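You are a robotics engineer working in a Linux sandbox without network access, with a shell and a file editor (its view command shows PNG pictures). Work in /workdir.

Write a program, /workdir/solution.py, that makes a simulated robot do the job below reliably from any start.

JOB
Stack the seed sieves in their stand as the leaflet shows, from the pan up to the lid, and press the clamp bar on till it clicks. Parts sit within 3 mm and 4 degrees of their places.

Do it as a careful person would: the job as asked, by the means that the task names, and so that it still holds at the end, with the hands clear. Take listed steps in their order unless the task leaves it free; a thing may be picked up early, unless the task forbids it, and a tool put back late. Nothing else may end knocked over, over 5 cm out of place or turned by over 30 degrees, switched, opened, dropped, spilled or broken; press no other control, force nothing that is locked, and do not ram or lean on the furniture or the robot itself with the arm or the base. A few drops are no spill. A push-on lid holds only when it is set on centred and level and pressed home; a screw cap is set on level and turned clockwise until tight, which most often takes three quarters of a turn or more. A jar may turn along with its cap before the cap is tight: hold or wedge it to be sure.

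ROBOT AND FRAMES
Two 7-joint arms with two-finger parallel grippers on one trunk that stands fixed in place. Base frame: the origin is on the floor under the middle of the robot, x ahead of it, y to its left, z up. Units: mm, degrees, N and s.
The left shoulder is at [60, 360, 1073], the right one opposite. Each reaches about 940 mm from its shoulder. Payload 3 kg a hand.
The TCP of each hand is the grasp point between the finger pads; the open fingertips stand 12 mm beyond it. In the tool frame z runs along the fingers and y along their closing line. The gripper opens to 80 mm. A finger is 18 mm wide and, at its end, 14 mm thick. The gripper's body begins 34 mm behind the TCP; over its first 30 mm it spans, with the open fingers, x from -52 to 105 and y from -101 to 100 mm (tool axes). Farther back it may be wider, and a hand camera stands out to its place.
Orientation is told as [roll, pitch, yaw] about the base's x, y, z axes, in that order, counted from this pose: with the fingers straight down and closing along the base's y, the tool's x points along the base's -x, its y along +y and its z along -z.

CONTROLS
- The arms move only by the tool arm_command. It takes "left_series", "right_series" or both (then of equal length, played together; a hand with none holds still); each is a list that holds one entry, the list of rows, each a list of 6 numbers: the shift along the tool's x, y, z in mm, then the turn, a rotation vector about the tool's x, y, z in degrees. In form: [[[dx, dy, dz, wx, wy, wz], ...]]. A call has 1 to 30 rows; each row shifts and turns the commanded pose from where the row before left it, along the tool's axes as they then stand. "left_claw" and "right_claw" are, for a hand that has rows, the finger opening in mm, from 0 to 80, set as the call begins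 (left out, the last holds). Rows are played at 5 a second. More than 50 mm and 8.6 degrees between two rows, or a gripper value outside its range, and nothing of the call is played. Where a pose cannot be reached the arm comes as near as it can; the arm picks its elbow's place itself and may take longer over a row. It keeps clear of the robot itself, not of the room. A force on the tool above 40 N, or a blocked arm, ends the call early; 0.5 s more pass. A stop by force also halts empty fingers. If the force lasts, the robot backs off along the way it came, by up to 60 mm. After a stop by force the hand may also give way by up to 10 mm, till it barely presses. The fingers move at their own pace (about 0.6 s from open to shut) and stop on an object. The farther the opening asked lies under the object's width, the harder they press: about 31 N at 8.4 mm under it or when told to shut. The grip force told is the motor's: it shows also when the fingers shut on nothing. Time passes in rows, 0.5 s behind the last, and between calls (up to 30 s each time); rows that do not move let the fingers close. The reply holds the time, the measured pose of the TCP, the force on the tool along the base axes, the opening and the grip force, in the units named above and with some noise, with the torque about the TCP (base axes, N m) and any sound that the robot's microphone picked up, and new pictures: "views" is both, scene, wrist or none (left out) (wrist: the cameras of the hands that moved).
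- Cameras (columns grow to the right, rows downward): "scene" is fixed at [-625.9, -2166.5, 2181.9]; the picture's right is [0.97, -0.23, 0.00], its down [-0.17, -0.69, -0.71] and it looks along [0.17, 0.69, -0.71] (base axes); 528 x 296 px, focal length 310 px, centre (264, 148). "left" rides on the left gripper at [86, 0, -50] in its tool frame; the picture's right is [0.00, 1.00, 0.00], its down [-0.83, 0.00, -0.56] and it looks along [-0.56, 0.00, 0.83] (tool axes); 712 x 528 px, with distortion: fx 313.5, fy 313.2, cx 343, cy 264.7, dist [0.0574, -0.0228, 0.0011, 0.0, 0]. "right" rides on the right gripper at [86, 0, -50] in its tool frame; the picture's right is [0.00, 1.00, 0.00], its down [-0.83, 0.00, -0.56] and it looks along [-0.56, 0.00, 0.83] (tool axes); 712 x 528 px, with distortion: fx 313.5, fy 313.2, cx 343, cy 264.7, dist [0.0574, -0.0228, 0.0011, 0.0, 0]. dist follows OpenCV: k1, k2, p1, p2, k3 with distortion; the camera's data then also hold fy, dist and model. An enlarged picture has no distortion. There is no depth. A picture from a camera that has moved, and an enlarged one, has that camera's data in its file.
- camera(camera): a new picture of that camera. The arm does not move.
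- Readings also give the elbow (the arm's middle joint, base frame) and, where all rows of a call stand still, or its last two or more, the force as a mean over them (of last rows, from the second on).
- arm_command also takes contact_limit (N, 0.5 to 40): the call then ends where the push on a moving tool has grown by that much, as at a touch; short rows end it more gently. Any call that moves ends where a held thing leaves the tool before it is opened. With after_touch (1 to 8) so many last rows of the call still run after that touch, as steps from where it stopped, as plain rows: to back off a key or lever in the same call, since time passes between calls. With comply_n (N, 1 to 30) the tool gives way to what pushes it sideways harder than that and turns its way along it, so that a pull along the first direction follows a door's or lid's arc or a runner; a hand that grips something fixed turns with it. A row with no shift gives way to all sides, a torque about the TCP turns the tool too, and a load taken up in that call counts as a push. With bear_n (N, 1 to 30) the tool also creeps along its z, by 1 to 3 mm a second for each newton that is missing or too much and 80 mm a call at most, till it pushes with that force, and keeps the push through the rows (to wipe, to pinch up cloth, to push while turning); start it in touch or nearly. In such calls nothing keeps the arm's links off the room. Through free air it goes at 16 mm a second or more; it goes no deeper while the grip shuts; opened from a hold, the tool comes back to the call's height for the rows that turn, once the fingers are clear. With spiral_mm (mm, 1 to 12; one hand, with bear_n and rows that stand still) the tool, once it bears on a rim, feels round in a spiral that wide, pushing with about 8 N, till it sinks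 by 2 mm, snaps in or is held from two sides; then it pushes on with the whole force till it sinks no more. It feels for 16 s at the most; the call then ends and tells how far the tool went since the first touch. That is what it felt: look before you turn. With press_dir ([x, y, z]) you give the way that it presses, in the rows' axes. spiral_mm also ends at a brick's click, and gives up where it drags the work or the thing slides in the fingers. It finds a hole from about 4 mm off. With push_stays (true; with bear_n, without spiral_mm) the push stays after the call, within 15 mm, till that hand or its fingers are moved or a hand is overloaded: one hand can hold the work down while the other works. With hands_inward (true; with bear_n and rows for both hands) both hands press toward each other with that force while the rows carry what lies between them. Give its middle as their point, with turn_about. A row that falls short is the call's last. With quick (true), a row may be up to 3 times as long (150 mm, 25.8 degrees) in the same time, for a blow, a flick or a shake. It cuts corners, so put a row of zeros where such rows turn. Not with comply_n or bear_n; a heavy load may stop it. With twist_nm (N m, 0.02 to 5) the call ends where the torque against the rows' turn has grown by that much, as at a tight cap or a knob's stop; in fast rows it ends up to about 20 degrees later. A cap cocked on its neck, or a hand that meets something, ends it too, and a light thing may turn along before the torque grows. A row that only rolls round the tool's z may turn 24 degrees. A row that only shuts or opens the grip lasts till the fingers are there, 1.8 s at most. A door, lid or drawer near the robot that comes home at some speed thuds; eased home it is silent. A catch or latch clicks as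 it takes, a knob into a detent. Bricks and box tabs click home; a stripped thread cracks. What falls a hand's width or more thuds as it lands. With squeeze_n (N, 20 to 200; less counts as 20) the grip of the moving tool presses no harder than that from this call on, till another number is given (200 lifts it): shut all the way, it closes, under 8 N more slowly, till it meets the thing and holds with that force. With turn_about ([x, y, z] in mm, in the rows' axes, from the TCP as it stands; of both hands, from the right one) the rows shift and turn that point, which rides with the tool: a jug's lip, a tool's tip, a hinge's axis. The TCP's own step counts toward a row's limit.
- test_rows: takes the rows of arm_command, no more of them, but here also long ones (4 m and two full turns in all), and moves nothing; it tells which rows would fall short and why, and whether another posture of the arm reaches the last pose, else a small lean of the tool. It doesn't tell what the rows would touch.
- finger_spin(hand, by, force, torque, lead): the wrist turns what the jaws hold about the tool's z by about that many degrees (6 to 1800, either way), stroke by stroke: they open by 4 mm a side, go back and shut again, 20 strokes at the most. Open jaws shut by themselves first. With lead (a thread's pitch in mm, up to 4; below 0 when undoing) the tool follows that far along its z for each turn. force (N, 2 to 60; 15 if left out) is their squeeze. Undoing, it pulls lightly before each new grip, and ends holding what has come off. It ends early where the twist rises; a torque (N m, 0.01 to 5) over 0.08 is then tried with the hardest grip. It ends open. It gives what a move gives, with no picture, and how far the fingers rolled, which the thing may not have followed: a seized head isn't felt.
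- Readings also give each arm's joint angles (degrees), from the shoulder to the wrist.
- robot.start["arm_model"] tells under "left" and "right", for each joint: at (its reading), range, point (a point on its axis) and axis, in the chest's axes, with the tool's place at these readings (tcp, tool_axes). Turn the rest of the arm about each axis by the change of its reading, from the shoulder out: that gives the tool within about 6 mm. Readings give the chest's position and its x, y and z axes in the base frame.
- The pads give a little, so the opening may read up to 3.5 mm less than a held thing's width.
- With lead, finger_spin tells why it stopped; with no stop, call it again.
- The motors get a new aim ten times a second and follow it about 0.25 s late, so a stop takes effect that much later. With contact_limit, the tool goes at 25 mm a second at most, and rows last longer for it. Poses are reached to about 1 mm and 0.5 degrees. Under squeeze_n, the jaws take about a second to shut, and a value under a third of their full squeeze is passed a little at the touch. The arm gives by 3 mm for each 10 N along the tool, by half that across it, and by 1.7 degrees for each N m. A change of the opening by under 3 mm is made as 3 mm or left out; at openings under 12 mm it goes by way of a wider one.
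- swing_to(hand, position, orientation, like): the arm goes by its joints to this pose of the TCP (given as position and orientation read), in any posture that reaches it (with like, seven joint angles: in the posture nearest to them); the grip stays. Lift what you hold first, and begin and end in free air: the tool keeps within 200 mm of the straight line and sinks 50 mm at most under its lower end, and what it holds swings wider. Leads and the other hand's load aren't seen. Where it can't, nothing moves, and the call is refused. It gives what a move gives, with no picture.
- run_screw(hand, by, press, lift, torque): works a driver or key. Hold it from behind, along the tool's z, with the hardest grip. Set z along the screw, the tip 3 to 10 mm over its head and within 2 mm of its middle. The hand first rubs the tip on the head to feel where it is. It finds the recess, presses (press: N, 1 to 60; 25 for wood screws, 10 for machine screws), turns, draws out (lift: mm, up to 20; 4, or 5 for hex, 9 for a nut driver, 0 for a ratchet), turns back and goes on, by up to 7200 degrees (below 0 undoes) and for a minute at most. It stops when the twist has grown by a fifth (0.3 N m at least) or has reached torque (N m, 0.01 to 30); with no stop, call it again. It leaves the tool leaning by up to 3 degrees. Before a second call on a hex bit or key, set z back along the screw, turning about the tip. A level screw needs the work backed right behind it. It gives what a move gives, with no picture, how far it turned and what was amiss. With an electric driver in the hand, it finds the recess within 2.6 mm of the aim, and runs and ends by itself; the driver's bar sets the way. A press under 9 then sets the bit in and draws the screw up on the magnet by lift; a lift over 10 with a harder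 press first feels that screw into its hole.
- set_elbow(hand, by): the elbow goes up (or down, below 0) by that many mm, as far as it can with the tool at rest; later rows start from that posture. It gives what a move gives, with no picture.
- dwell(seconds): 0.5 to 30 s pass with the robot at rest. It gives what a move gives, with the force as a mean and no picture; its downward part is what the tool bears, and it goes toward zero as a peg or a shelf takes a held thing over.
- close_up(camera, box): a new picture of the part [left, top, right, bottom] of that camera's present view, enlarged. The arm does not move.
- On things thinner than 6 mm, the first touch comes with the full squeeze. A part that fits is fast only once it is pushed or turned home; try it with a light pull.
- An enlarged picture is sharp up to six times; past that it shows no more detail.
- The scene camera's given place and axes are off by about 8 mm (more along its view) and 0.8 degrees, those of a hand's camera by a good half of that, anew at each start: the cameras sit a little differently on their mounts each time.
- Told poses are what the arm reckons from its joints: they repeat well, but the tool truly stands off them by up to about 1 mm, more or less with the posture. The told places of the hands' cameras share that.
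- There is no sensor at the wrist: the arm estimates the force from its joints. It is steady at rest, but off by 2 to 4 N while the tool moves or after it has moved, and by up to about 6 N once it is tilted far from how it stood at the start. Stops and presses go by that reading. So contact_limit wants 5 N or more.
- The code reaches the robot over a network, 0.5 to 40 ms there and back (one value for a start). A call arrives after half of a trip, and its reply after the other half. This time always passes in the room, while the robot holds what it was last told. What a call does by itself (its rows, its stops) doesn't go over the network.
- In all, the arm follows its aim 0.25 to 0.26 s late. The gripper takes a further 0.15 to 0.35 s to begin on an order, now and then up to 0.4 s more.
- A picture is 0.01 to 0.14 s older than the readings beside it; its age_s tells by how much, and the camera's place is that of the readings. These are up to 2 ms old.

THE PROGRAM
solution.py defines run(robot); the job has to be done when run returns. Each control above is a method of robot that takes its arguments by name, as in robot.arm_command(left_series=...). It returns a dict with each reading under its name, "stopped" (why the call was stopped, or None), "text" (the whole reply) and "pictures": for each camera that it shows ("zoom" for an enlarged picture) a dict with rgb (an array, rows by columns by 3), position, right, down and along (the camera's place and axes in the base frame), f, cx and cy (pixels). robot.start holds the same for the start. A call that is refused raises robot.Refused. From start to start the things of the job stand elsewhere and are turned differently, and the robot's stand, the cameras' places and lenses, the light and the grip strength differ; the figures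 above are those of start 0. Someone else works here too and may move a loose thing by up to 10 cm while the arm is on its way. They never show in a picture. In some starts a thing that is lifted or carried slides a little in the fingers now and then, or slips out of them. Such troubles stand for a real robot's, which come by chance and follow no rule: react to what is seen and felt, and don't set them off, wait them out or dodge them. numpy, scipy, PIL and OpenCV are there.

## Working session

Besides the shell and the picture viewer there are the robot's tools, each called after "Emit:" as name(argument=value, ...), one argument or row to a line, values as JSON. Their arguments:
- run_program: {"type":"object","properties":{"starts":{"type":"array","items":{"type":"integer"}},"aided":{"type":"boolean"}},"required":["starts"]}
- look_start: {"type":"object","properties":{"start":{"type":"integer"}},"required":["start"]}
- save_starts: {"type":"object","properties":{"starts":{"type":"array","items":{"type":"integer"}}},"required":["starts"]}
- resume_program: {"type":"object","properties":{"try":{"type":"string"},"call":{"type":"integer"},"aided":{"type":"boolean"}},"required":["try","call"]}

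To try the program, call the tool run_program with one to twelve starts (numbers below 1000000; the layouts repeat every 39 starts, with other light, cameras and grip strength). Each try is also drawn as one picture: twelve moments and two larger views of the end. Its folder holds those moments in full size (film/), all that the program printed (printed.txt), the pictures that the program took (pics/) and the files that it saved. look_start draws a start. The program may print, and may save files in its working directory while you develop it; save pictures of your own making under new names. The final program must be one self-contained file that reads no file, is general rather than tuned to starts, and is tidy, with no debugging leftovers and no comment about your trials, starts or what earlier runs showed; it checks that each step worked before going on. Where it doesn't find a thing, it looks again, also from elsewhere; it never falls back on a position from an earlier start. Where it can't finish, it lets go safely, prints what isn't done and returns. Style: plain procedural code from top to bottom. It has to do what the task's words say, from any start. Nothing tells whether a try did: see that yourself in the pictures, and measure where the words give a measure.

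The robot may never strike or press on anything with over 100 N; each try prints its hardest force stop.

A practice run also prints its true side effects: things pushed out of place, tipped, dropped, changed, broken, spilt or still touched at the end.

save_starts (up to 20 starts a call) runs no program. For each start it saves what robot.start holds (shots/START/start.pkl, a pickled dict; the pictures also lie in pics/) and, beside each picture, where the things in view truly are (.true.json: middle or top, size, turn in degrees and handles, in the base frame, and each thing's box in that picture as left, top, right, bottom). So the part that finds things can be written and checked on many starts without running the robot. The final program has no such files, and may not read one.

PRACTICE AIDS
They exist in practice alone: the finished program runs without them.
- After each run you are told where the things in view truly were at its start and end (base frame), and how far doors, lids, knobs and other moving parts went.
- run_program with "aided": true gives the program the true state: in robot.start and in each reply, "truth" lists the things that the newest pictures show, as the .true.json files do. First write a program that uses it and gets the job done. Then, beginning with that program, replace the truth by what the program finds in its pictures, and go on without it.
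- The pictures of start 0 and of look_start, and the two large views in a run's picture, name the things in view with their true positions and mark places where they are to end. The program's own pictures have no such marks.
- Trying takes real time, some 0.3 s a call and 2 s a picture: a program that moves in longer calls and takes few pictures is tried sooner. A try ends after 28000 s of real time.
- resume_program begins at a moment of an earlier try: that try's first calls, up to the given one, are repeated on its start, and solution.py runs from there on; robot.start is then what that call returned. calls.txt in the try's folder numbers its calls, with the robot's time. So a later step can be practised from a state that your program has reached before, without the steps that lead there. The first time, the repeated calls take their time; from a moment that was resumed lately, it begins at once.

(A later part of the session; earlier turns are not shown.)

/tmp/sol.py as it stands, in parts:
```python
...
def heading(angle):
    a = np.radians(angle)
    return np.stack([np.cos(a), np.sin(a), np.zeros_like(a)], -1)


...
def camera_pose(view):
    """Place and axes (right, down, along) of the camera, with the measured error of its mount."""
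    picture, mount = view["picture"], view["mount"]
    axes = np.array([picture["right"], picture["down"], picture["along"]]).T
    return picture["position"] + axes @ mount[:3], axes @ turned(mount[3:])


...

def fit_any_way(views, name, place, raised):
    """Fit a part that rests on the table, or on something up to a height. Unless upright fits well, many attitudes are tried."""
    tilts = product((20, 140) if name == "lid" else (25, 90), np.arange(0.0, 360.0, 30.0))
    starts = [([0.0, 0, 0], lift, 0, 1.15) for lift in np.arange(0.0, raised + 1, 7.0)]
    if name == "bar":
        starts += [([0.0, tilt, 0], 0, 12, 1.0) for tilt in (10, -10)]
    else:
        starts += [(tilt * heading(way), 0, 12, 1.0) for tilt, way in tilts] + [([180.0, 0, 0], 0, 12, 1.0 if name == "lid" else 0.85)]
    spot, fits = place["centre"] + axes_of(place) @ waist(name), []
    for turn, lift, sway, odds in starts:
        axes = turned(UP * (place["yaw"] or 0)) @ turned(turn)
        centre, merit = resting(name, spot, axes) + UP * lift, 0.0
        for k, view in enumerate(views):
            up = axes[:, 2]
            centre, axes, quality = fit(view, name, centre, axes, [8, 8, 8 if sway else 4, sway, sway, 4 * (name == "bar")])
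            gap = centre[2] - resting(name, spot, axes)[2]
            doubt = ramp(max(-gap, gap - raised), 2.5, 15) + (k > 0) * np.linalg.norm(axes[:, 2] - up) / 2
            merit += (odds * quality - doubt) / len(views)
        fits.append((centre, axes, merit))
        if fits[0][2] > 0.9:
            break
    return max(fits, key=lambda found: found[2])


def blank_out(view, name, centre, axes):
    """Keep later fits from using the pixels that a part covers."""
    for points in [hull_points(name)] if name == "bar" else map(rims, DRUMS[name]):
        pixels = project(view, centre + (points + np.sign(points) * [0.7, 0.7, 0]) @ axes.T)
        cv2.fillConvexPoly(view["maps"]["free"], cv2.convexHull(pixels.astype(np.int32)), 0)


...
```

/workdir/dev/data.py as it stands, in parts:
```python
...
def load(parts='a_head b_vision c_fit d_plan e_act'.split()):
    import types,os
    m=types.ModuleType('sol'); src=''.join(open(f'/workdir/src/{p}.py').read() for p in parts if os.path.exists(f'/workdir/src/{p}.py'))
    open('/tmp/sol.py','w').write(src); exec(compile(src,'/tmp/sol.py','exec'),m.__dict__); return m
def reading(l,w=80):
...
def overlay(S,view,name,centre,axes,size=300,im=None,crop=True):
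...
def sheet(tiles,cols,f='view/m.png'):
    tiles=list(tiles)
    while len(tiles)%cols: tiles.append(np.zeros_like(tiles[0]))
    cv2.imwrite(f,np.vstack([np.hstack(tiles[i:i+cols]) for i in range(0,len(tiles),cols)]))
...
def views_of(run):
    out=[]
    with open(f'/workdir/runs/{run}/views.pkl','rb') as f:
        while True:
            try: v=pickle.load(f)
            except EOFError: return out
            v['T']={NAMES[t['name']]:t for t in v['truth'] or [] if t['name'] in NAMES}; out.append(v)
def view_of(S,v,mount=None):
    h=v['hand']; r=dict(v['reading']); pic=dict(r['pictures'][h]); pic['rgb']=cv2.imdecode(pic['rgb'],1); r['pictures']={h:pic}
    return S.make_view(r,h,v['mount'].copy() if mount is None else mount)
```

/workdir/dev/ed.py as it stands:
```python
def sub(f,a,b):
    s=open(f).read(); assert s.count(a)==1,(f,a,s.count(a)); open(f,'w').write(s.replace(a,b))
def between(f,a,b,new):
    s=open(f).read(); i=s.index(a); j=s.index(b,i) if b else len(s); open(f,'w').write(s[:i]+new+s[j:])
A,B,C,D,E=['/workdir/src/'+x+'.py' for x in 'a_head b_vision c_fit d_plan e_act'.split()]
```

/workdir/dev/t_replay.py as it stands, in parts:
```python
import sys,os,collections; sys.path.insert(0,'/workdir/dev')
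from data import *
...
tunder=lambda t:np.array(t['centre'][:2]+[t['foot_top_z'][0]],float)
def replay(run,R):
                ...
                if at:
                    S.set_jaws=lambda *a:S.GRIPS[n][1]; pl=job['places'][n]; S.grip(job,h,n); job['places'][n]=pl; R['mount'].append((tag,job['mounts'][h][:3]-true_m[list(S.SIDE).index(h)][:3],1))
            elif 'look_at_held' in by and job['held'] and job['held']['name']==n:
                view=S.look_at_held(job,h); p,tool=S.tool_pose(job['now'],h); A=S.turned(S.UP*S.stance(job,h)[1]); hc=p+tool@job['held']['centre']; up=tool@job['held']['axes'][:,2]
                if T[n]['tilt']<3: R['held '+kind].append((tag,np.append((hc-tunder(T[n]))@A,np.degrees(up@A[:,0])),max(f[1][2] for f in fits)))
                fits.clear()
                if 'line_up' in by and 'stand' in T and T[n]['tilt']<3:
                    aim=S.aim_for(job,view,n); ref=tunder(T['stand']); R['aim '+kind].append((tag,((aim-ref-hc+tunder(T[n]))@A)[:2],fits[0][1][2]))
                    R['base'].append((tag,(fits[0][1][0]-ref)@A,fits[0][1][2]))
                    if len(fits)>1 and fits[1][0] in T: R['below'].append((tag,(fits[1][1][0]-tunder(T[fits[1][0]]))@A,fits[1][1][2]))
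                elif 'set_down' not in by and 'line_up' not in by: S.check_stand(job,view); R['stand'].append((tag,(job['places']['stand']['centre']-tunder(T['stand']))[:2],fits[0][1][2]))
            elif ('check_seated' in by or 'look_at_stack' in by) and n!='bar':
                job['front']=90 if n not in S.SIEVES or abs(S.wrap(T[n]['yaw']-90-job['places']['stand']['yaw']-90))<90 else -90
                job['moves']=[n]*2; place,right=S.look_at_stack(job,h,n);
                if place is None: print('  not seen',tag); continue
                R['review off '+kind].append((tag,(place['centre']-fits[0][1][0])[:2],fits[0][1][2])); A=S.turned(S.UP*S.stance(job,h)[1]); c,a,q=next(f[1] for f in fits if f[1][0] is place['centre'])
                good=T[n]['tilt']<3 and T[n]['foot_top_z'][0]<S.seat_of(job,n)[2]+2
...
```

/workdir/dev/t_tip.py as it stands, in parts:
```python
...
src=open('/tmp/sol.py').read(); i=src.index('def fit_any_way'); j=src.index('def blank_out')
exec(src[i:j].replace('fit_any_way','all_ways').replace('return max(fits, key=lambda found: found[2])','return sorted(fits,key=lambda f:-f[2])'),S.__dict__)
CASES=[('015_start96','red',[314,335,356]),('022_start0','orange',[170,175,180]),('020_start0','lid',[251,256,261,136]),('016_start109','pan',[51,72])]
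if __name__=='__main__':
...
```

```bash
cd /workdir; python3 - <<'E'
import pickle,numpy as np
R=pickle.load(open('/tmp/R.pkl','rb'))
for k in ['aim sieve','aim lid','aim pan','aim bar','base','review off sieve']:
    E=np.array([l[1] for l in R[k] if l[0][0]!='start96']); print(k,E.mean(0).round(2),E.std(0).round(2),np.percentile(np.linalg.norm(E[:,:2],axis=1),[50,95,100]).round(2))
E
cat > /tmp/v.py <<'E'
import sys,os; sys.path.insert(0,'/workdir/dev')
from data import *
S=load(); tiles=[]; np.set_printoptions(precision=2,suppress=True,linewidth=220)
src=open('/tmp/sol.py').read(); i=src.index('def fit_any_way'); j=src.index('def blank_out')
exec(src[i:j].replace('fit_any_way','all_ways').replace('return max(fits, key=lambda found: found[2])','return sorted(fits,key=lambda f:-f[2])'),S.__dict__)
for run in ['016_start109','023_start109']:
  V=[v for v in views_of(run) if 'inspect' in v['by'] and 'pan' in v['T'] and v['T']['pan']['tilt']>5]
  for k,v in enumerate(V[:5]):
    view=view_of(S,v)
    for vs in ([view],[view_of(S,V[k-1]),view]):
        F=S.all_ways(vs,'pan',v['places']['pan'],27); seen=[]; o=''
        for c,a,q in F:
            if all(a[:,2]@u<.99 for u in seen) and len(seen)<3: seen.append(a[:,2]); o+=f' | {q:.2f} {a[:,2]} z{c[2]-740:.0f}'
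        print(run,v['n'],len(vs),o)
    tiles.append(overlay(S,view,'pan',*F[0][:2],250))
sheet(tiles,6)
E
python3 /tmp/v.py;  PYTHONPATH=dev python3 - <<'E'
from ed import *
sub(C,'''    tilts = product((20, 140) if name == "lid" else (25, 90), np.arange(0.0, 360.0, 30.0))
''','''    ways = heading(np.arange(0.0, 360.0, 30.0))
''')
sub(C,'''        starts += [(tilt * heading(way), 0, 12, 1.0) for tilt, way in tilts] + [([180.0, 0, 0], 0, 12, 1.0 if name == "lid" else 0.85)]
''','''        starts += [(20 * way, 0, 9, 1.1) for way in ways] + [((140 if name == "lid" else 90) * way, 0, 12, 1.0) for way in ways]
        starts += [([180.0, 0, 0], 0, 12, 1.0 if name == "lid" else 0.85)]
''')
E
python3 /tmp/v.py
```

```text
aim sieve [ 0.85 -0.  ] [0.73 0.55] [1.01 2.15 3.46]
aim lid [ 0.71 -0.04] [0.64 0.5 ] [0.8  1.89 2.38]
aim pan [ 0.2  -0.11] [0.47 0.44] [0.63 1.05 1.14]
aim bar [ 0.39 -0.01] [0.65 0.81] [0.98 1.75 1.94]
base [ 0.4   0.08 -1.71] [0.68 0.68 1.02] [0.93 1.64 2.31]
review off sieve [ 0.64 -0.04] [0.9  0.69] [1.15 2.11 2.64]
016_start109 51 1  | 0.70 [ 0.12 -0.34  0.93] z7 | 0.60 [-0.29 -0.26  0.92] z9 | 0.57 [-0.19 -0.06  0.98] z12
016_start109 51 2  | 0.69 [ 0.13 -0.4   0.91] z7 | 0.56 [-0.15  0.01  0.99] z11 | 0.55 [-0.01  0.1   0.99] z12
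016_start109 72 1  | 0.70 [ 0.07 -0.39  0.92] z7 | 0.58 [-0.3  -0.27  0.92] z9 | 0.58 [-0.2  -0.01  0.98] z13
016_start109 72 2  | 0.69 [ 0.13 -0.36  0.92] z7 | 0.58 [-0.26 -0.33  0.91] z9 | 0.56 [-0.16  0.02  0.99] z12
016_start109 93 1  | 0.73 [ 0.12 -0.35  0.93] z7 | 0.61 [-0.29 -0.26  0.92] z9 | 0.61 [ 0.04 -0.48  0.88] z8
016_start109 93 2  | 0.69 [ 0.14 -0.36  0.92] z7 | 0.58 [-0.18 -0.    0.98] z11 | 0.56 [-0.25 -0.16  0.95] z9
016_start109 114 1  | 0.70 [ 0.13 -0.34  0.93] z7 | 0.60 [ 0.06 -0.48  0.88] z8 | 0.60 [-0.18  0.01  0.98] z14
016_start109 114 2  | 0.71 [ 0.14 -0.35  0.92] z7 | 0.59 [-0.27 -0.29  0.92] z9 | 0.57 [-0.18  0.    0.98] z12
016_start109 135 1  | 0.69 [ 0.12 -0.34  0.93] z7 | 0.60 [-0.21 -0.03  0.98] z13 | 0.58 [-0.28 -0.26  0.93] z10
016_start109 135 2  | 0.67 [ 0.13 -0.37  0.92] z7 | 0.59 [-0.19  0.02  0.98] z12 | 0.59 [-0.28 -0.29  0.92] z9
023_start109 21 1  | 0.57 [-0.19  0.01  0.98] z10 | 0.57 [-0.28 -0.27  0.92] z6 | 0.55 [0.3  0.1  0.95] z6
023_start109 21 2  | 0.58 [-0.17  0.01  0.99] z8 | 0.58 [-0.02  0.1   0.99] z9 | 0.53 [0.24 0.1  0.96] z5
016_start109 51 1  | 0.89 [ 0.11 -0.31  0.95] z6 | 0.53 [ 0. -0.  1.] z6 | 0.51 [-0.74  0.29 -0.61] z35
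016_start109 51 2  | 0.89 [ 0.11 -0.32  0.94] z6 | 0.52 [ 0. -0.  1.] z6 | 0.52 [-0.   -0.1  -0.99] z40
016_start109 72 1  | 0.91 [ 0.12 -0.31  0.94] z6 | 0.53 [ 0. -0.  1.] z6 | 0.53 [ 0.   -0.09 -1.  ] z40
016_start109 72 2  | 0.90 [ 0.12 -0.31  0.94] z6 | 0.52 [ 0. -0.  1.] z6 | 0.51 [ 0.01 -0.11 -0.99] z40
016_start109 93 1  | 0.89 [ 0.12 -0.31  0.94] z6 | 0.54 [-0.72  0.29 -0.62] z36 | 0.53 [ 0. -0.  1.] z6
016_start109 93 2  | 0.89 [ 0.12 -0.32  0.94] z6 | 0.53 [ 0. -0.  1.] z6 | 0.53 [ 0.02 -0.1  -1.  ] z40
016_start109 114 1  | 0.90 [ 0.12 -0.31  0.94] z6 | 0.53 [-0.73  0.27 -0.63] z36 | 0.52 [ 0. -0.  1.] z6
016_start109 114 2  | 0.90 [ 0.12 -0.31  0.94] z6 | 0.54 [-0.63  0.28 -0.73] z37 | 0.52 [ 0.02 -0.07 -1.  ] z40
016_start109 135 1  | 0.88 [ 0.11 -0.3   0.95] z6 | 0.52 [ 0. -0.  1.] z6 | 0.51 [ 0.01 -0.08 -1.  ] z40
016_start109 135 2  | 0.89 [ 0.11 -0.31  0.94] z6 | 0.53 [-0.62  0.26 -0.74] z37 | 0.52 [ 0. -0.  1.] z6
023_start109 21 1  | 0.83 [ 0.09 -0.24  0.97] z3 | 0.53 [ 0. -0.  1.] z2 | 0.50 [ 0.04 -0.08 -1.  ] z37
023_start109 21 2  | 0.73 [ 0.11 -0.3   0.95] z2 | 0.53 [ 0. -0.  1.] z2 | 0.52 [ 0.03 -0.08 -1.  ] z36
```

View /workdir/view/m.png

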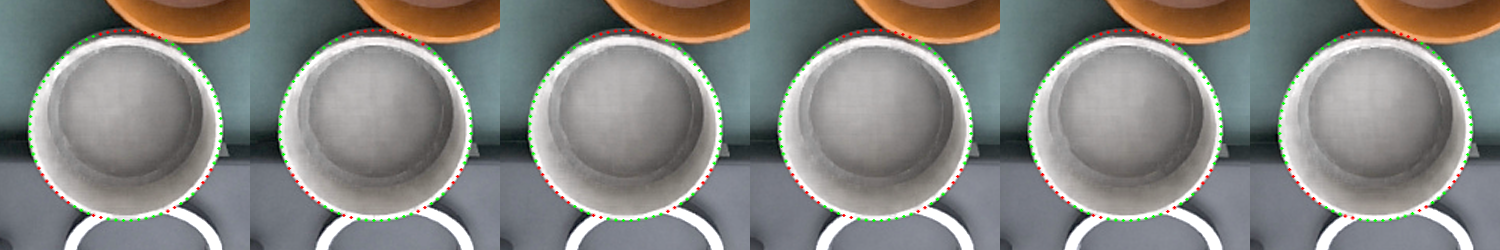

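```bash
cd /workdir; PYTHONPATH=dev python3 - <<'E'
from ed import *
R='/workdir/dev/t_replay.py'
sub(R,"                    R['base'].append(","                    R['raw'].append((tag,np.concatenate([(fits[0][1][0]-ref)@A,(hc-tunder(T[n]))@A,(S.camera_pose(view)[0]-ref)@A,(S.camera_pose(view)[0]-hc)@A,(job['places']['stand']['centre']-ref)@A]),fits[0][1][2]))\n                    R['base'].append(")
E
python3 dev/t_replay.py 014 015 016 018 > /tmp/replay_new.txt 2>&1; grep -v -e start109 -e start96 /tmp/replay_new.txt | grep -e '!!' -e 'seated?' -e 'not seen' -e Error | cut -c1-170 | head -20; python3 - <<'E'
import pickle,numpy as np
np.set_printoptions(precision=2,suppress=True,linewidth=200)
R=pickle.load(open('/tmp/R.pkl','rb'))
L=[l for l in R['raw'] if l[0][0] not in('start96','start120') and l[2]>.5]
for names in (['pan'],['blue','green'],['yellow','orange','red'],['lid'],['bar']):
    X=np.array([l[1] for l in L if l[0][2] in names]); b,h,eb,eh,c=[X[:,k:k+3] for k in range(0,15,3)]
    def st(e): return f'{e.mean(0)[:2]} sd {e.std(0)[:2]} p95 {np.percentile(np.linalg.norm(e[:,:2],axis=1),95):.2f}'
    print(names,len(X),'base',b.mean(0),'held',h.mean(0),'eye',eb.mean(0))
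    print('   free',st(b-h)); 
    for k in (.5,1): print('   ray',k,st(b-k*eb*(b[:,2]/eb[:,2])[:,None]-h))
    print('   consensus',st(c-h),' half',st((c+b)/2-h))
E
```

```text
  !! ('start116', 21, 'pan') ['approach', 'inspect'] it is not where it was [('pan', np.float64(0.0)), ('pan', np.float64(0.0)), ('pan', np.float64(0.0)), ('pan', np.floa
  !! ('start116', 28, 'pan') ['fetch', 'inspect'] it is not where it was [('pan', np.float64(0.0))]
  !! ('start116', 49, 'pan') ['approach', 'inspect'] it is not where it was [('pan', np.float64(0.0)), ('pan', np.float64(0.0)), ('pan', np.float64(0.0)), ('pan', np.floa
  !! ('start116', 52, 'pan') ['fetch', 'inspect'] it is not where it was [('pan', np.float64(0.0))]
  !! ('start116', 73, 'pan') ['approach', 'inspect'] it is not where it was [('pan', np.float64(0.0)), ('pan', np.float64(0.0)), ('pan', np.float64(0.0)), ('pan', np.floa
  !! ('start116', 76, 'pan') ['fetch', 'inspect'] it is not where it was [('pan', np.float64(0.0))]
  !! ('start116', 97, 'pan') ['approach', 'inspect'] it is not where it was [('pan', np.float64(0.0)), ('pan', np.float64(0.0)), ('pan', np.float64(0.0)), ('pan', np.floa
  !! ('start116', 100, 'pan') ['fetch', 'inspect'] it is not where it was [('pan', np.float64(0.0))]
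  !! ('start116', 121, 'pan') ['approach', 'inspect'] it is not where it was [('pan', np.float64(0.0)), ('pan', np.float64(0.0)), ('pan', np.float64(0.0)), ('pan', np.flo
  !! ('start116', 124, 'pan') ['fetch', 'inspect'] it is not where it was [('pan', np.float64(0.0))]
  !! ('start116', 145, 'pan') ['approach', 'inspect'] it is not where it was [('pan', np.float64(0.0)), ('pan', np.float64(0.0)), ('pan', np.float64(0.0)), ('pan', np.flo
  !! ('start116', 148, 'pan') ['fetch', 'inspect'] it is not where it was [('pan', np.float64(0.0))]
  !! ('start116', 169, 'pan') ['approach', 'inspect'] it is not where it was [('pan', np.float64(0.0)), ('pan', np.float64(0.0)), ('pan', np.float64(0.0)), ('pan', np.flo
  !! ('start116', 172, 'pan') ['fetch', 'inspect'] it is not where it was [('pan', np.float64(0.0))]
  !! ('start116', 193, 'pan') ['approach', 'inspect'] it is not where it was [('pan', np.float64(0.0)), ('pan', np.float64(0.0)), ('pan', np.float64(0.0)), ('pan', np.flo
  !! ('start116', 196, 'pan') ['fetch', 'inspect'] it is not where it was [('pan', np.float64(0.0))]
  !! ('start116', 217, 'pan') ['approach', 'inspect'] it is not where it was [('pan', np.float64(0.0)), ('pan', np.float64(0.0)), ('pan', np.float64(0.0)), ('pan', np.flo
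  !! ('start116', 221, 'pan') ['fetch', 'inspect'] it is not where it was [('pan', np.float64(0.0))]
  !! ('start116', 242, 'pan') ['approach', 'inspect'] it is not where it was [('pan', np.float64(0.0)), ('pan', np.float64(0.0)), ('pan', np.float64(0.0)), ('pan', np.flo
  !! ('start116', 245, 'pan') ['fetch', 'inspect'] it is not where it was [('pan', np.float64(0.0))]
['pan'] 32 base [0.18 0.3  0.09] held [-0.    0.33  0.5 ] eye [-86.5    0.89 106.08]
   free [ 0.18 -0.04] sd [0.43 0.45] p95 1.01
   ray 0.5 [ 0.22 -0.04] sd [0.36 0.45] p95 0.97
   ray 1 [ 0.26 -0.04] sd [0.41 0.45] p95 1.00
   consensus [-0.16 -0.3 ] sd [0.77 0.67] p95 1.52  half [ 0.01 -0.17] sd [0.54 0.51] p95 1.17
['blue', 'green'] 77 base [ 0.29  0.14 -1.63] held [-0.25  0.09  0.68] eye [-84.99   0.66 138.37]
   free [0.54 0.05] sd [0.48 0.51] p95 1.39
   ray 0.5 [0.03 0.06] sd [0.5  0.52] p95 1.04
   ray 1 [-0.48  0.06] sd [0.59 0.52] p95 1.51
   consensus [ 0.24 -0.06] sd [0.68 0.69] p95 1.59  half [ 0.39 -0.  ] sd [0.51 0.53] p95 1.35
['yellow', 'orange', 'red'] 117 base [ 0.53 -0.01 -1.94] held [-0.51  0.07  0.84] eye [-85.25   0.92 189.54]
   free [ 1.03 -0.08] sd [0.73 0.57] p95 2.16
   ray 0.5 [ 0.6  -0.07] sd [0.72 0.58] p95 1.70
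   ray 1 [ 0.16 -0.07] sd [0.74 0.58] p95 1.54
   consensus [ 0.54 -0.1 ] sd [0.76 0.62] p95 1.94  half [ 0.79 -0.09] sd [0.68 0.55] p95 1.96
['lid'] 33 base [ 0.51  0.09 -2.12] held [-0.21  0.18  0.61] eye [-85.87   0.65 234.52]
   free [ 0.72 -0.1 ] sd [0.73 0.5 ] p95 2.11
   ray 0.5 [ 0.33 -0.09] sd [0.72 0.5 ] p95 1.70
   ray 1 [-0.06 -0.09] sd [0.77 0.51] p95 1.59
   consensus [ 0.27 -0.12] sd [0.69 0.49] p95 1.48  half [ 0.49 -0.11] sd [0.65 0.47] p95 1.69
['bar'] 33 base [ 0.13 -0.06 -2.32] held [-0.2   0.05  0.46] eye [-86.44   0.99 261.15]
   free [ 0.32 -0.1 ] sd [0.61 0.74] p95 1.75
   ray 0.5 [-0.06 -0.1 ] sd [0.65 0.74] p95 1.66
   ray 1 [-0.44 -0.09] sd [0.72 0.75] p95 1.92
   consensus [ 0.2  -0.05] sd [0.68 0.72] p95 1.65  half [ 0.26 -0.08] sd [0.53 0.7 ] p95 1.61
```

```bash
cd /workdir && wc -l src/*.py && cat src/a_head.py src/b_vision.py
```

```text
  138 src/a_head.py
  136 src/b_vision.py
  234 src/c_fit.py
  307 src/d_plan.py
  487 src/e_act.py
 1302 total
"""Stack the seed sieves in their stand and press the clamp bar on.

Lengths are in mm, angles in degrees. A pose is a position and a matrix whose columns are its axes.
The place of a thing is the middle of its underside and its yaw; if it is not level, also its axes.
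"""
import heapq
from itertools import product, takewhile

import cv2
import numpy as np
from scipy.ndimage import uniform_filter1d
from scipy.spatial.transform import Rotation

# The parts, in the leaflet's order. The sieves' labels all face one long side of the stand.
SIEVES = ["blue", "green", "yellow", "orange", "red"]
STACK = ["pan"] + SIEVES + ["lid"]
PARTS = STACK + ["bar"]
HUES = {"blue": 137, "green": -140, "yellow": -81, "orange": -58, "red": -7}
TABLE = 740.0
RADIUS, HEIGHT, SPIGOT, PITCH, PLAY = 29.0, 27.0, 6.0, 21.0, 2.0
LABEL_ARC = 52
DRUMS = {name: [(24.3, 0.0, SPIGOT), (RADIUS, SPIGOT, HEIGHT)] for name in ["pan"] + SIEVES}  # radius, bottom, top
DRUMS["lid"] = [(24.3, 0.0, SPIGOT), (RADIUS, SPIGOT, 9.0), (9.2, 9.0, 25.5)]
BAR = (148.0, 22.0, 12.0)
BASE = (160.0, 96.0, 14.0)
POST_OFFSET, POST_HEIGHT = 60.0, 183.0
LEAFLET = (420.0, 193.0, 265.0)

# How each thing is gripped: the TCP's height over its underside, its width there, and the opening to pass it.
GRIPS = {**{name: (24.0, 57.5, 72.0) for name in ["pan"] + SIEVES}, "lid": (25.0, 19.0, 45.0), "bar": (14.0, 21.5, 45.0)}

# The robot. The left hand's pieces are boxes in the tool frame: middle, half size, rounding about z. The right is mirrored.
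SIDE = {"left": 1, "right": -1}
UP = np.array([0.0, 0.0, 1.0])
FINGERS_DOWN = np.diag([-1.0, 1.0, -1.0])
HAND = np.array([(0, 0, -73, 8, 91, 39, 12), (0, 0, -100, 0, 20, 12, 32), (-41, 0, -64, 11, 16, 18, 0),
                 (92, 0, -67, 18, 12, 17, 0), (57, 0, -88, 28, 5, 12, 0), (0, 0, -150, 0, 0, 38, 44),
                 (0, 45, -134, 23, 20, 21, 10), (0, 70, -128, 23, 12, 15, 10), (0, -70, -121, 1, 25, 10, 6)], float)
UPPER_ARM, FOREARM, WRIST_BACK, WRIST_OFFSET = 326.5, 392.7, 207.0, 88.0
UPPER_ARM_KINK, FOREARM_KINK = 14.6, 12.1
SWIVELS, ELBOW_OUT = (0.0, 30.0), 440.0
PITCHES = sorted(np.arange(-30.0, 56.0, 5.0), key=abs)
LEAST_ROOM, AMPLE_ROOM = 4.0, 14.0
MOVES_EACH = 15
MOVED = 9.0  # a thing that is seen this far from its place has been moved
TRANSIT, CRUISE, LOOK_HEIGHT = 985.0, 1040.0, 66.0
PARK = np.array([540.0, 350.0, 1300.0])
OUTLOOKS = [((420, 100, 1130), -10, 22), ((600, 170, 1100), -100, 12), ((740, 80, 1090), -190, 22)]
MORE_OUTLOOKS = [((760, 20, 1060), -120, 30), ((520, -60, 1100), -150, 20), ((380, 60, 1100), -60, 25)]

# The map of the table.
CELL = 3.0
GRID = np.stack(np.meshgrid(np.arange(120, 1250, CELL), np.arange(-720, 560, CELL)), -1)


# ---------------------------------------------------------------- geometry

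def wrap(angle):
    return (angle + 180.0) % 360.0 - 180.0


def unit(vector):
    return vector / np.linalg.norm(vector)


def heading(angle):
    a = np.radians(angle)
    return np.stack([np.cos(a), np.sin(a), np.zeros_like(a)], -1)


def bearing(vector):
    return np.degrees(np.arctan2(vector[..., 1], vector[..., 0]))


def cross(a, b):
    return np.array([a[1] * b[2] - a[2] * b[1], a[2] * b[0] - a[0] * b[2], a[0] * b[1] - a[1] * b[0]])


def angle_about(axis, start, end):
    return np.degrees(np.arctan2(axis @ cross(start, end), start @ end))


def turned(vector):
    """The rotation matrix of a rotation vector."""
    return cv2.Rodrigues(np.radians(vector))[0]


def ramp(value, zero, one):
    return np.clip((value - zero) / (one - zero), 0.0, 1.0)


def tool_axes(yaw, pitch=0.0):
    """With no pitch the fingers point down and the camera looks towards yaw."""
    return turned(UP * yaw) @ turned([0.0, pitch, 0.0]) @ FINGERS_DOWN


def level_pitch(up):
    """The hand's pitch at which a direction in the tool frame points up."""
    return np.degrees(np.arctan2(up[0], -up[2]))


def tool_pose(reading, hand):
    axes = Rotation.from_euler("xyz", reading[hand + "_orientation"], degrees=True).as_matrix()
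    return np.array(reading[hand + "_position"], float), axes @ FINGERS_DOWN


def is_level(axes, within=7.0):
    return axes[2, 2] > np.cos(np.radians(within))


def axes_of(place):
    return place["axes"] if "axes" in place else turned(UP * (place["yaw"] or 0))


def rims(drum):
    return np.concatenate([heading(np.arange(0.0, 360.0, 6.0)) * drum[0] + UP * z for z in drum[1:]])


def hull_points(name):
    """Points on the rims of a round part, or the corners of the bar, in its own frame."""
    if name == "bar":
        return np.array(list(product((0.5, -0.5), (0.5, -0.5), (0.0, 1.0)))) * BAR
    return np.concatenate([rims(drum) for drum in DRUMS[name]])


def waist(name):
    """The middle of a part's widest portion, in its own frame."""
    return UP * {"lid": SPIGOT, "bar": BAR[2] / 2}.get(name, (SPIGOT + HEIGHT) / 2)


def resting(name, spot, axes):
    """The middle of a part's underside when it touches the table with these axes, its waist over a spot."""
    return np.append((spot - axes @ waist(name))[:2], TABLE - np.min(hull_points(name) @ axes[2]))


def finger_boxes(opening):
    return np.array([(0, side * (opening / 2 + out), z, *half, 0) for side in (1, -1)
                     for out, z, half in ((7.25, 1, (9, 7.25, 11)), (13.5, -22, (11, 13.5, 12)))])

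# ---------------------------------------------------------------- pictures

def camera_pose(view):
    """Place and axes (right, down, along) of the camera, with the measured error of its mount."""
    picture, mount = view["picture"], view["mount"]
    axes = np.array([picture["right"], picture["down"], picture["along"]]).T
    return picture["position"] + axes @ mount[:3], axes @ turned(mount[3:])


def project(view, points):
    picture = view["picture"]
    eye, axes = camera_pose(view)
    local = (points - eye) @ axes
    depth = np.maximum(local[..., 2], 1e-3)
    x, y = local[..., 0] / depth, local[..., 1] / depth
    k1, k2, p1, p2, _ = picture["dist"]
    r2 = np.minimum(x * x + y * y, 2.5)
    stretch = 1 + k1 * r2 + k2 * r2 * r2
    u = x * stretch + 2 * p1 * x * y + p2 * (r2 + 2 * x * x)
    v = y * stretch + 2 * p2 * x * y + p1 * (r2 + 2 * y * y)
    return np.stack([picture["cx"] + picture["f"] * u, picture["cy"] + picture["fy"] * v], -1)


def sample(image, pixels):
    pixels = np.clip(pixels, -1e4, 1e4).astype(np.float32)
    return cv2.remap(image, pixels[..., 0], pixels[..., 1], cv2.INTER_LINEAR)


def make_view(reading, hand, mount):
    """A picture with maps that tell how much each pixel looks like the table and like each thing."""
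    view = {"picture": reading["pictures"][hand], "hand": hand, "mount": mount}
    light = cv2.GaussianBlur(view["picture"]["rgb"].astype(np.float32), (0, 0), 0.8) + 4
    red, blue = np.log(light[..., 0] / light[..., 1]), np.log(light[..., 2] / light[..., 1])
    teal = (red < -0.15) & (red > -0.8) & (np.abs(blue + 0.05) < 0.25)
    red, blue = [tint - (np.median(tint[teal]) if teal.any() else 0) for tint in (red, blue)]
    table = ramp(np.hypot(red, 0.7 * blue), 0.2, 0.07)
    hue = np.degrees(np.arctan2(blue - 0.04, red - 0.25))
    colour = np.hypot(blue - 0.04, red - 0.25)
    grey = ramp(red, 0.05, 0.2) * ramp(colour, 0.45, 0.25)
    around = [cv2.blur(cv2.blur(image, (91, 91)), (91, 91)) + 0.02 * image.mean() + 1e-6
              for image in (table * light[..., 1], table)]
    bright = light[..., 1] * around[1] / around[0]

    free = np.ones(table.shape, np.float32)
    position, axes = tool_pose(reading, hand)
    corners = np.array([(x, y, z) for x in (1, -1) for y in (1, -1) for z in (1, -1)])
    for box in finger_boxes(reading[hand + "_gripper_width"]):
        pixels = project(view, position + (box[:3] + corners * (box[3:6] + 4)) @ axes.T)
        cv2.fillConvexPoly(free, cv2.convexHull(pixels.astype(np.int32)), 0)

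    view["maps"] = {name: ramp(colour, 0.35, 0.7) * ramp(np.abs(wrap(hue - own)), width, width / 2)
                    for (name, own), width in zip(HUES.items(), (40, 28, 16, 16, 32))}
    view["maps"].update(free=free, rgb=light, table=table, grey=grey, shine=np.log(light.sum(-1)),
                        light=grey * ramp(bright, 0.65, 1.0), dark=grey * ramp(bright, 1.2, 0.8))
    return view


# ---------------------------------------------------------------- finding things on the table

def table_map(views, channel, height):
    """One map of every view, laid on a level plane, and where each view sees that plane."""
    plane = np.dstack([GRID, np.full(GRID.shape[:2], TABLE + height)])
    pixels = [project(view, plane) for view in views]
    seen = np.array([sample(view["maps"]["free"], at) for view, at in zip(views, pixels)])
    return np.array([sample(view["maps"][channel], at) for view, at in zip(views, pixels)]) * seen, seen


def mean_map(views, channel, height):
    values, seen = table_map(views, channel, height)
    return values.sum(0) / np.maximum(seen.sum(0), 1)


def share(image, mask):
    return cv2.filter2D(image, -1, (mask / mask.sum()).astype(np.float32), borderType=cv2.BORDER_CONSTANT)


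def stencil(size, yaw, middle=(0, 0)):
    """For the cells round the middle: how far outside a disc (yaw None) or a rectangle they lie."""
    cells = int((np.hypot(size[0], size[1]) / 2 + 40) / CELL)
    x, y = np.meshgrid(*[np.arange(-cells, cells + 1) * CELL] * 2)
    if yaw is None:
        return np.hypot(x - middle[0], y - middle[1]) - size[0] / 2
    c, s, _ = heading(yaw)
    return np.maximum(np.abs(x * c + y * s) - size[0] / 2, np.abs(y * c - x * s) - size[1] / 2)


def best_match(scores, yaws):
    which, row, column = np.unravel_index(np.argmax(scores), np.shape(scores))
    place = {"centre": np.append(GRID[row, column], TABLE), "yaw": yaws[which]}
    return place, scores[which][row, column]


def search(views, name):
    """The spot where the thing's colour fills its shape with table all round it, and how well it does."""
    channel = {"pan": "light", "bar": "light", "lid": "dark", "stand": "grey"}.get(name, name)
    height = {"lid": 8, "bar": 12, "stand": 10}.get(name, 18)
    size = {"bar": BAR, "stand": BASE}.get(name, (2 * RADIUS, 2 * RADIUS))
    own, table = mean_map(views, channel, height), mean_map(views, "table", height)
    yaws = np.arange(0.0, 180.0, 5.0) if name in ("bar", "stand") else [None]
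    scores = []
    for yaw in yaws:
        out = stencil(size, yaw)
        inside, beside = (out < 0) & (out > (-9 if name in SIEVES else -50)), (out > 8) & (out < 20)
        score = (share(own, inside) - share(own, beside)) * share(table, beside)
        if name == "bar":
            ends = [stencil(size, None, heading(yaw) * x) < 4 - BAR[0] / 2 for x in (POST_OFFSET, -POST_OFFSET)]
            score *= ramp(share(own, ends[0] | ends[1]), 1.6, 0.6)
        scores.append(score * ramp(share(table, inside), 0.9, 0.0))
    return best_match(scores, yaws)


def bare_table(views):
    """Where some view shows the table's top."""
    return np.array([cv2.blur(layer, (3, 3)) for layer in table_map(views, "table", 0)[0]]).max(0)


def inland(bare):
    """How far each cell lies inside the table's edges."""
    wide = cv2.morphologyEx((bare > 0.6).astype(np.uint8), cv2.MORPH_OPEN, np.ones((15, 15), np.uint8))
    table = cv2.fillConvexPoly(np.zeros_like(wide), cv2.convexHull(cv2.findNonZero(wide)), 1)
    return cv2.distanceTransform(table, cv2.DIST_L2, 5) * CELL


def find_leaflet(views):
    """The leaflet is a large rectangle on the table that no view shows as table."""
    bare = bare_table(views)
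    paper = mean_map(views, "grey", 0) * (1 - bare)
    table = (inland(bare) > 0).astype(np.float32)
    yaws = np.arange(0.0, 180.0, 1.5)
    scores = []
    for yaw in yaws:
        out = stencil(LEAFLET, yaw) + CELL
        contrast = share(bare, (out > 0) & (out < 9)) - share(bare, (out < 0) & (out > -9))
        scores.append(share(paper - 2 * bare, out < 0) * ramp(contrast, 0.1, 1.0) * ramp(share(table, out < 0), 0.3, 0.7))
    return best_match(scores, yaws)[0]
```

```bash
cd /workdir && cat src/c_fit.py
```

```text
# ---------------------------------------------------------------- fitting outlines

def arc(channel, radius, z, middle=0.0, half=180.0, sense=1, x=0.0):
    """An edge: its map, its points, and their tangents; the map falls off to the right of the tangent."""
    count = int(half * radius / 150) + 8
    angles = middle + half * np.linspace(-1, 1, count, endpoint=False) + half / count
    return channel, heading(angles) * radius + [x, 0, z], heading(angles + 90) * sense


def sides(channel, size, eye):
    """The edges of a box against what lies behind it; with no eye, those of its top."""
    edges = []
    for quarter in range(4):
        out, along = heading(90.0 * quarter), heading(90.0 * quarter + 90)
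        depth, length = size[quarter % 2] / 2, size[1 - quarter % 2] / 2 - 4
        z = 0.0 if eye is not None and eye @ out > depth else size[2]
        steps = np.linspace(-length, length, int(length / 4) + 5)[:, None]
        edges.append((channel, out * depth + along * steps + UP * z, along + 0 * steps))
    return edges


def silhouette(drums, eye):
    """Points and tangents along the edge of a round part against what lies behind it."""
    ahead = unit(UP * HEIGHT / 2 - eye)
    right = unit(cross(ahead, np.eye(3)[np.argmin(np.abs(ahead))]))

    def flat(points):
        return ((points - eye) @ np.array([right, cross(ahead, right)]).T / ((points - eye) @ ahead)[:, None]).astype(np.float32)

    loops = [rim[cv2.convexHull(flat(rim), clockwise=True, returnPoints=False).ravel()] for rim in map(rims, drums)]
    found = []
    for loop in loops:
        chords = np.roll(loop, -1, axis=0) - loop
        lengths = np.linalg.norm(flat(loop + chords) - flat(loop), axis=1)
        marks = np.arange(0, lengths.sum(), 2.7 / np.linalg.norm(eye))
        piece = np.searchsorted(np.cumsum(lengths), marks, side="right")
        points = loop[piece] + chords[piece] * (1 - (np.cumsum(lengths)[piece] - marks) / lengths[piece])[:, None]
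        others = [flat(other) for other in loops if other is not loop]
        found += [(point, unit(chord)) for point, chord, spot in zip(points, chords[piece], flat(points).tolist())
                  if all(cv2.pointPolygonTest(other, spot, False) < 0 for other in others)]
    return np.transpose(found, (1, 0, 2))


def outline(name, eye, level):
    """The edges of a thing in its own frame, as seen from eye. The shading of its rims counts only if it is known to be level."""
    if name == "bar":
        holes = [arc("shine", 4.7, BAR[2], sense=-1, x=x) for x in (POST_OFFSET, -POST_OFFSET)]
        return sides("grey", BAR, eye) + sides("shine", BAR, None) + holes
    if name in ("stand", "base"):
        ring = [arc("shine", 32.5, 20.0), arc("shine", 27.7, 20.0, sense=-1)]
        return sides("grey", BASE, eye) + (ring if name == "stand" else [])
    toward = bearing(eye)
    half = np.degrees(np.arccos(min(1.0, RADIUS / np.hypot(eye[0], eye[1]))))
    channel = {"pan": "light", "footed pan": "light", "lid": "dark"}.get(name, name)
    if name == "footed pan":
        edges = [arc("shine", 32.5, 0.0, toward, half), arc(channel, RADIUS, HEIGHT, toward + 180, 180 - half)]
    else:
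        points, tangents = silhouette(DRUMS[name], eye)
        edges = [(channel, points[k::2], tangents[k::2]) for k in (0, 1)]
    if level and name == "lid" and 0.2 < eye[2] / np.hypot(eye[0], eye[1]) < 1.1:
        edges += [arc("shine", RADIUS - 0.3, 8.7, toward, half - 20)]
    if level and name != "lid" and np.linalg.norm(eye) < 200 and eye[2] > HEIGHT + 15:
        edges += [arc("shine", RADIUS, HEIGHT, toward, half), arc("shine", RADIUS - 1.6, HEIGHT, sense=-1)]
    return edges


def find_edges(view, edges, centre, axes, window):
    """For each point of the edges: its pixel, its normal, and how far out and how strong the nearest edge is."""
    steps = np.arange(-window - 1.0, window + 1.1, 0.5)
    found = []
    for channel, points, tangents in edges:
        pixels = project(view, centre + points @ axes.T)
        along = project(view, centre + (points + 0.1 * tangents) @ axes.T) - pixels
        along /= np.linalg.norm(along, axis=1, keepdims=True) + 1e-9
        normals = along[:, ::-1] * [-1, 1]
        lines = pixels[:, None] + normals[:, None] * steps[:, None]
        profile = sum(sample(view["maps"][channel], lines + along[:, None] * k) for k in (-1.5, 0, 1.5)) / 3
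        free = sample(view["maps"]["free"], lines) > 0.99
        drop = np.maximum(profile[:, :-4] - profile[:, 4:], 0) * free[:, :-4] * free[:, 4:]
        offsets = steps[2:-2]
        peak = np.argmax(drop * np.exp(-0.5 * (offsets / window) ** 2), axis=1)
        rgb = sample(view["maps"]["rgb"], lines)
        weight = np.sum((rgb[:, :-4] - rgb[:, 4:]) ** 2, -1) ** 2 * (np.abs(offsets - offsets[peak][:, None]) < 1.6) * (drop > 0)
        strength = ramp(drop[np.arange(len(peak)), peak], *((0.03, 0.12) if channel == "shine" else (0.1, 0.35)))
        found.append((pixels, normals, weight @ offsets / (weight.sum(1) + 1e-9), strength, free[:, len(steps) // 2]))
    return [np.concatenate(column) for column in zip(*found)]


def fit(view, name, centre, axes, slack):
    """Fit a thing's outline to a view, starting at a pose.

    slack tells how far off the pose may be, along and about the thing's own axes.
    Gives the pose, and the share of the visible outline that lies on an edge.
    """
    eye = (camera_pose(view)[0] - centre) @ axes
    edges = outline(name, eye, slack[3] < 10)
    points = np.concatenate([edge[1] for edge in edges])
    slack = np.append(np.maximum(slack, 1e-3), 0.7)
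    change = np.zeros(7)

    def moved(by):
        return centre + axes @ by[:3], axes @ turned(by[3:6])

    window = np.clip(2 * slack[:3].max() * view["picture"]["f"] / np.linalg.norm(eye), 4, 45)
    for _ in range(7):
        pixels, normals, offsets, strength, seen = find_edges(view, edges, *moved(change), round(window))
        slopes = np.ones((len(points), 7))
        for k in range(6):
            middle, frame = moved(change + 0.1 * np.eye(7)[k])
            slopes[:, k] = np.sum((project(view, middle + points @ frame.T) - pixels) * normals, axis=1) / 0.1
        offsets -= change[6]
        step = np.zeros(7)
        for scale in np.geomspace(window, max(window / 4, 1.0), 5):
            weight = strength / (1 + ((offsets - slopes @ step) / scale) ** 2) ** 2 / scale ** 2
            step = np.linalg.solve(slopes.T * weight @ slopes + np.diag(slack ** -2.0),
                                   slopes.T @ (weight * offsets) - change / slack ** 2)
        change += step
        window = max(window * 0.55, 3)
    parts = np.concatenate([np.full(len(edge[1]), 1 / len(edge[1]) / len(edges)) for edge in edges])
    quality = parts @ (strength * (np.abs(offsets - slopes @ step) < 1.5)) / max(parts @ seen, 0.5)
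    return *moved(change), quality


def fit_upright(view, name, place, slack):
    """Fit a thing that stands level."""
    free_yaw = 0 if name in STACK else slack / 2
    centre, axes, quality = fit(view, name, place["centre"], turned(UP * (place["yaw"] or 0)),
                                [slack, slack, min(slack, 4), 0, 0, free_yaw])
    return {"centre": centre, "yaw": bearing(axes[:, 0]) if free_yaw else place["yaw"]}, quality


def fit_any_way(views, name, place, raised):
    """Fit a part that rests on the table, or on something up to a height. Unless upright fits well, many attitudes are tried."""
    ways = heading(np.arange(0.0, 360.0, 30.0))
    starts = [([0.0, 0, 0], lift, 0, 1.15) for lift in np.arange(0.0, raised + 1, 7.0)]
    if name == "bar":
        starts += [([0.0, tilt, 0], 0, 12, 1.0) for tilt in (10, -10)]
    else:
        starts += [(20 * way, 0, 9, 1.1) for way in ways] + [((140 if name == "lid" else 90) * way, 0, 12, 1.0) for way in ways]
        starts += [([180.0, 0, 0], 0, 12, 1.0 if name == "lid" else 0.85)]
    spot, fits = place["centre"] + axes_of(place) @ waist(name), []
    for turn, lift, sway, odds in starts:
        axes = turned(UP * (place["yaw"] or 0)) @ turned(turn)
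        centre, merit = resting(name, spot, axes) + UP * lift, 0.0
        for k, view in enumerate(views):
            up = axes[:, 2]
            centre, axes, quality = fit(view, name, centre, axes, [8, 8, 8 if sway else 4, sway, sway, 4 * (name == "bar")])
            gap = centre[2] - resting(name, spot, axes)[2]
            doubt = ramp(max(-gap, gap - raised), 2.5, 15) + (k > 0) * np.linalg.norm(axes[:, 2] - up) / 2
            merit += (odds * quality - doubt) / len(views)
        fits.append((centre, axes, merit))
        if fits[0][2] > 0.9:
            break
    return max(fits, key=lambda found: found[2])


def blank_out(view, name, centre, axes):
    """Keep later fits from using the pixels that a part covers."""
    for points in [hull_points(name)] if name == "bar" else map(rims, DRUMS[name]):
        pixels = project(view, centre + (points + np.sign(points) * [0.7, 0.7, 0]) @ axes.T)
        cv2.fillConvexPoly(view["maps"]["free"], cv2.convexHull(pixels.astype(np.int32)), 0)


def wall_marks(view, name, centre, axes):
    """For each degree round a sieve's wall: above 0 where the view shows label, below 0 where bare wall."""
    out = heading(np.arange(360.0)) @ axes.T
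    wall = centre + RADIUS * out[:, None] + np.array([15.0, 17.0, 19.5, 25.5])[:, None] * axes[:, 2]
    ray = camera_pose(view)[0] - wall[:, 1]
    detail = view["picture"]["f"] * np.sum(ray * out, axis=1) / np.sum(ray * ray, axis=1)
    own, grey, free = [sample(view["maps"][channel], project(view, wall)) for channel in (name, "grey", "free")]
    clear = ramp(own[:, 3], 0.1, 0.4) * free.min(1) * ramp(detail, 0.08, 0.2)
    return clear * detail ** 2 * np.mean((1 - own + grey) / 2 - own, axis=1, where=np.arange(4) < 3)


def label_of(marks):
    """The likeliest direction of the label, and how sharply one of its ends was seen."""
    def spread(width):
        return uniform_filter1d(marks, width, mode="wrap")

    middle = np.argmax(spread(LABEL_ARC + 1) + 0.02 * spread(2 * LABEL_ARC))
    near = spread(9)
    ends = [min(near[(middle + side * (LABEL_ARC // 2 - 6)) % 360], -near[(middle + side * (LABEL_ARC // 2 + 6)) % 360])
            for side in (1, -1)]
    return float(middle), max(ends)


def sight_of(view, place, fitted):
    """What a view tells about a place, in the camera's own frame."""
    eye, axes = camera_pose(view)
    return {"hand": view["hand"], "camera": camera_pose(dict(view, mount=np.zeros(6))), "place": place,
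            "ray": (fitted["centre"] - eye) @ axes, "yaw": fitted["yaw"]}


def adjust(mounts, sights):
    """Correct the cameras' mounts and the places that were sighted, so that all sights agree."""
    places = list({id(sight["place"]): sight["place"] for sight in sights}.values())
    column = {id(place): 12 + 2 * k for k, place in enumerate(places)}
    rows, sums = np.zeros((len(sights), 3, 12 + 2 * len(places))), np.zeros((len(sights), 3))
    for k, sight in enumerate(sights):
        (eye, axes), ray, place = sight["camera"], sight["ray"], sight["place"]
        first, spot, reach = 6 * list(SIDE).index(sight["hand"]), column[id(place)], np.linalg.norm(ray)
        lengthwise = np.outer(ray, ray) / reach ** 2
        trust = (np.eye(3) - lengthwise) / (0.2 + reach / 200) + lengthwise / (0.5 + reach ** 2 / 15000)
        rows[k, :, first:first + 6] = trust @ np.hstack([np.eye(3), np.radians(np.cross(np.eye(3), ray)).T])
        rows[k, :, spot:spot + 2] = -trust @ axes.T[:, :2]
        sums[k] = trust @ ((place["centre"] - eye) @ axes - ray)
    prior = np.diag(np.append([5, 5, 8, 0.5, 0.5, 0.5] * 2, [100] * 2 * len(places)) ** -2.0)
    weight = np.ones(len(sights))
    for _ in range(12):
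        values = np.linalg.solve(np.einsum("k,kia,kib->ab", weight, rows, rows) + prior,
                                 np.einsum("k,kia,ki->a", weight, rows, sums))
        weight = 1 / (1 + np.sum((rows @ values - sums) ** 2, axis=1) / 4)
    for k, hand in enumerate(SIDE):
        mounts[hand][:] = values[6 * k:6 * k + 6]
    for place in places:
        place["centre"][:2] += values[column[id(place)]:][:2]


def locate(views, mounts, sights, names, slack):
    """Find things in a set of views. Gives those that more than one view confirms, and their sights."""
    places, new = {}, []
    for name in names:
        place, score = search(views, name)
        fits = [(view, *fit_upright(view, name, place, slack)) for view in views] if score > 0.1 else []
        own = [sight_of(view, place, fitted) for view, fitted, quality in fits if quality > 0.6]
        if len(own) > 1:
            if place["yaw"] is not None:
                place["yaw"] += np.median([wrap(sight["yaw"] - place["yaw"]) for sight in own])
            places[name] = place
            new += own
    adjust(mounts, sights + new)
    return places, new
```

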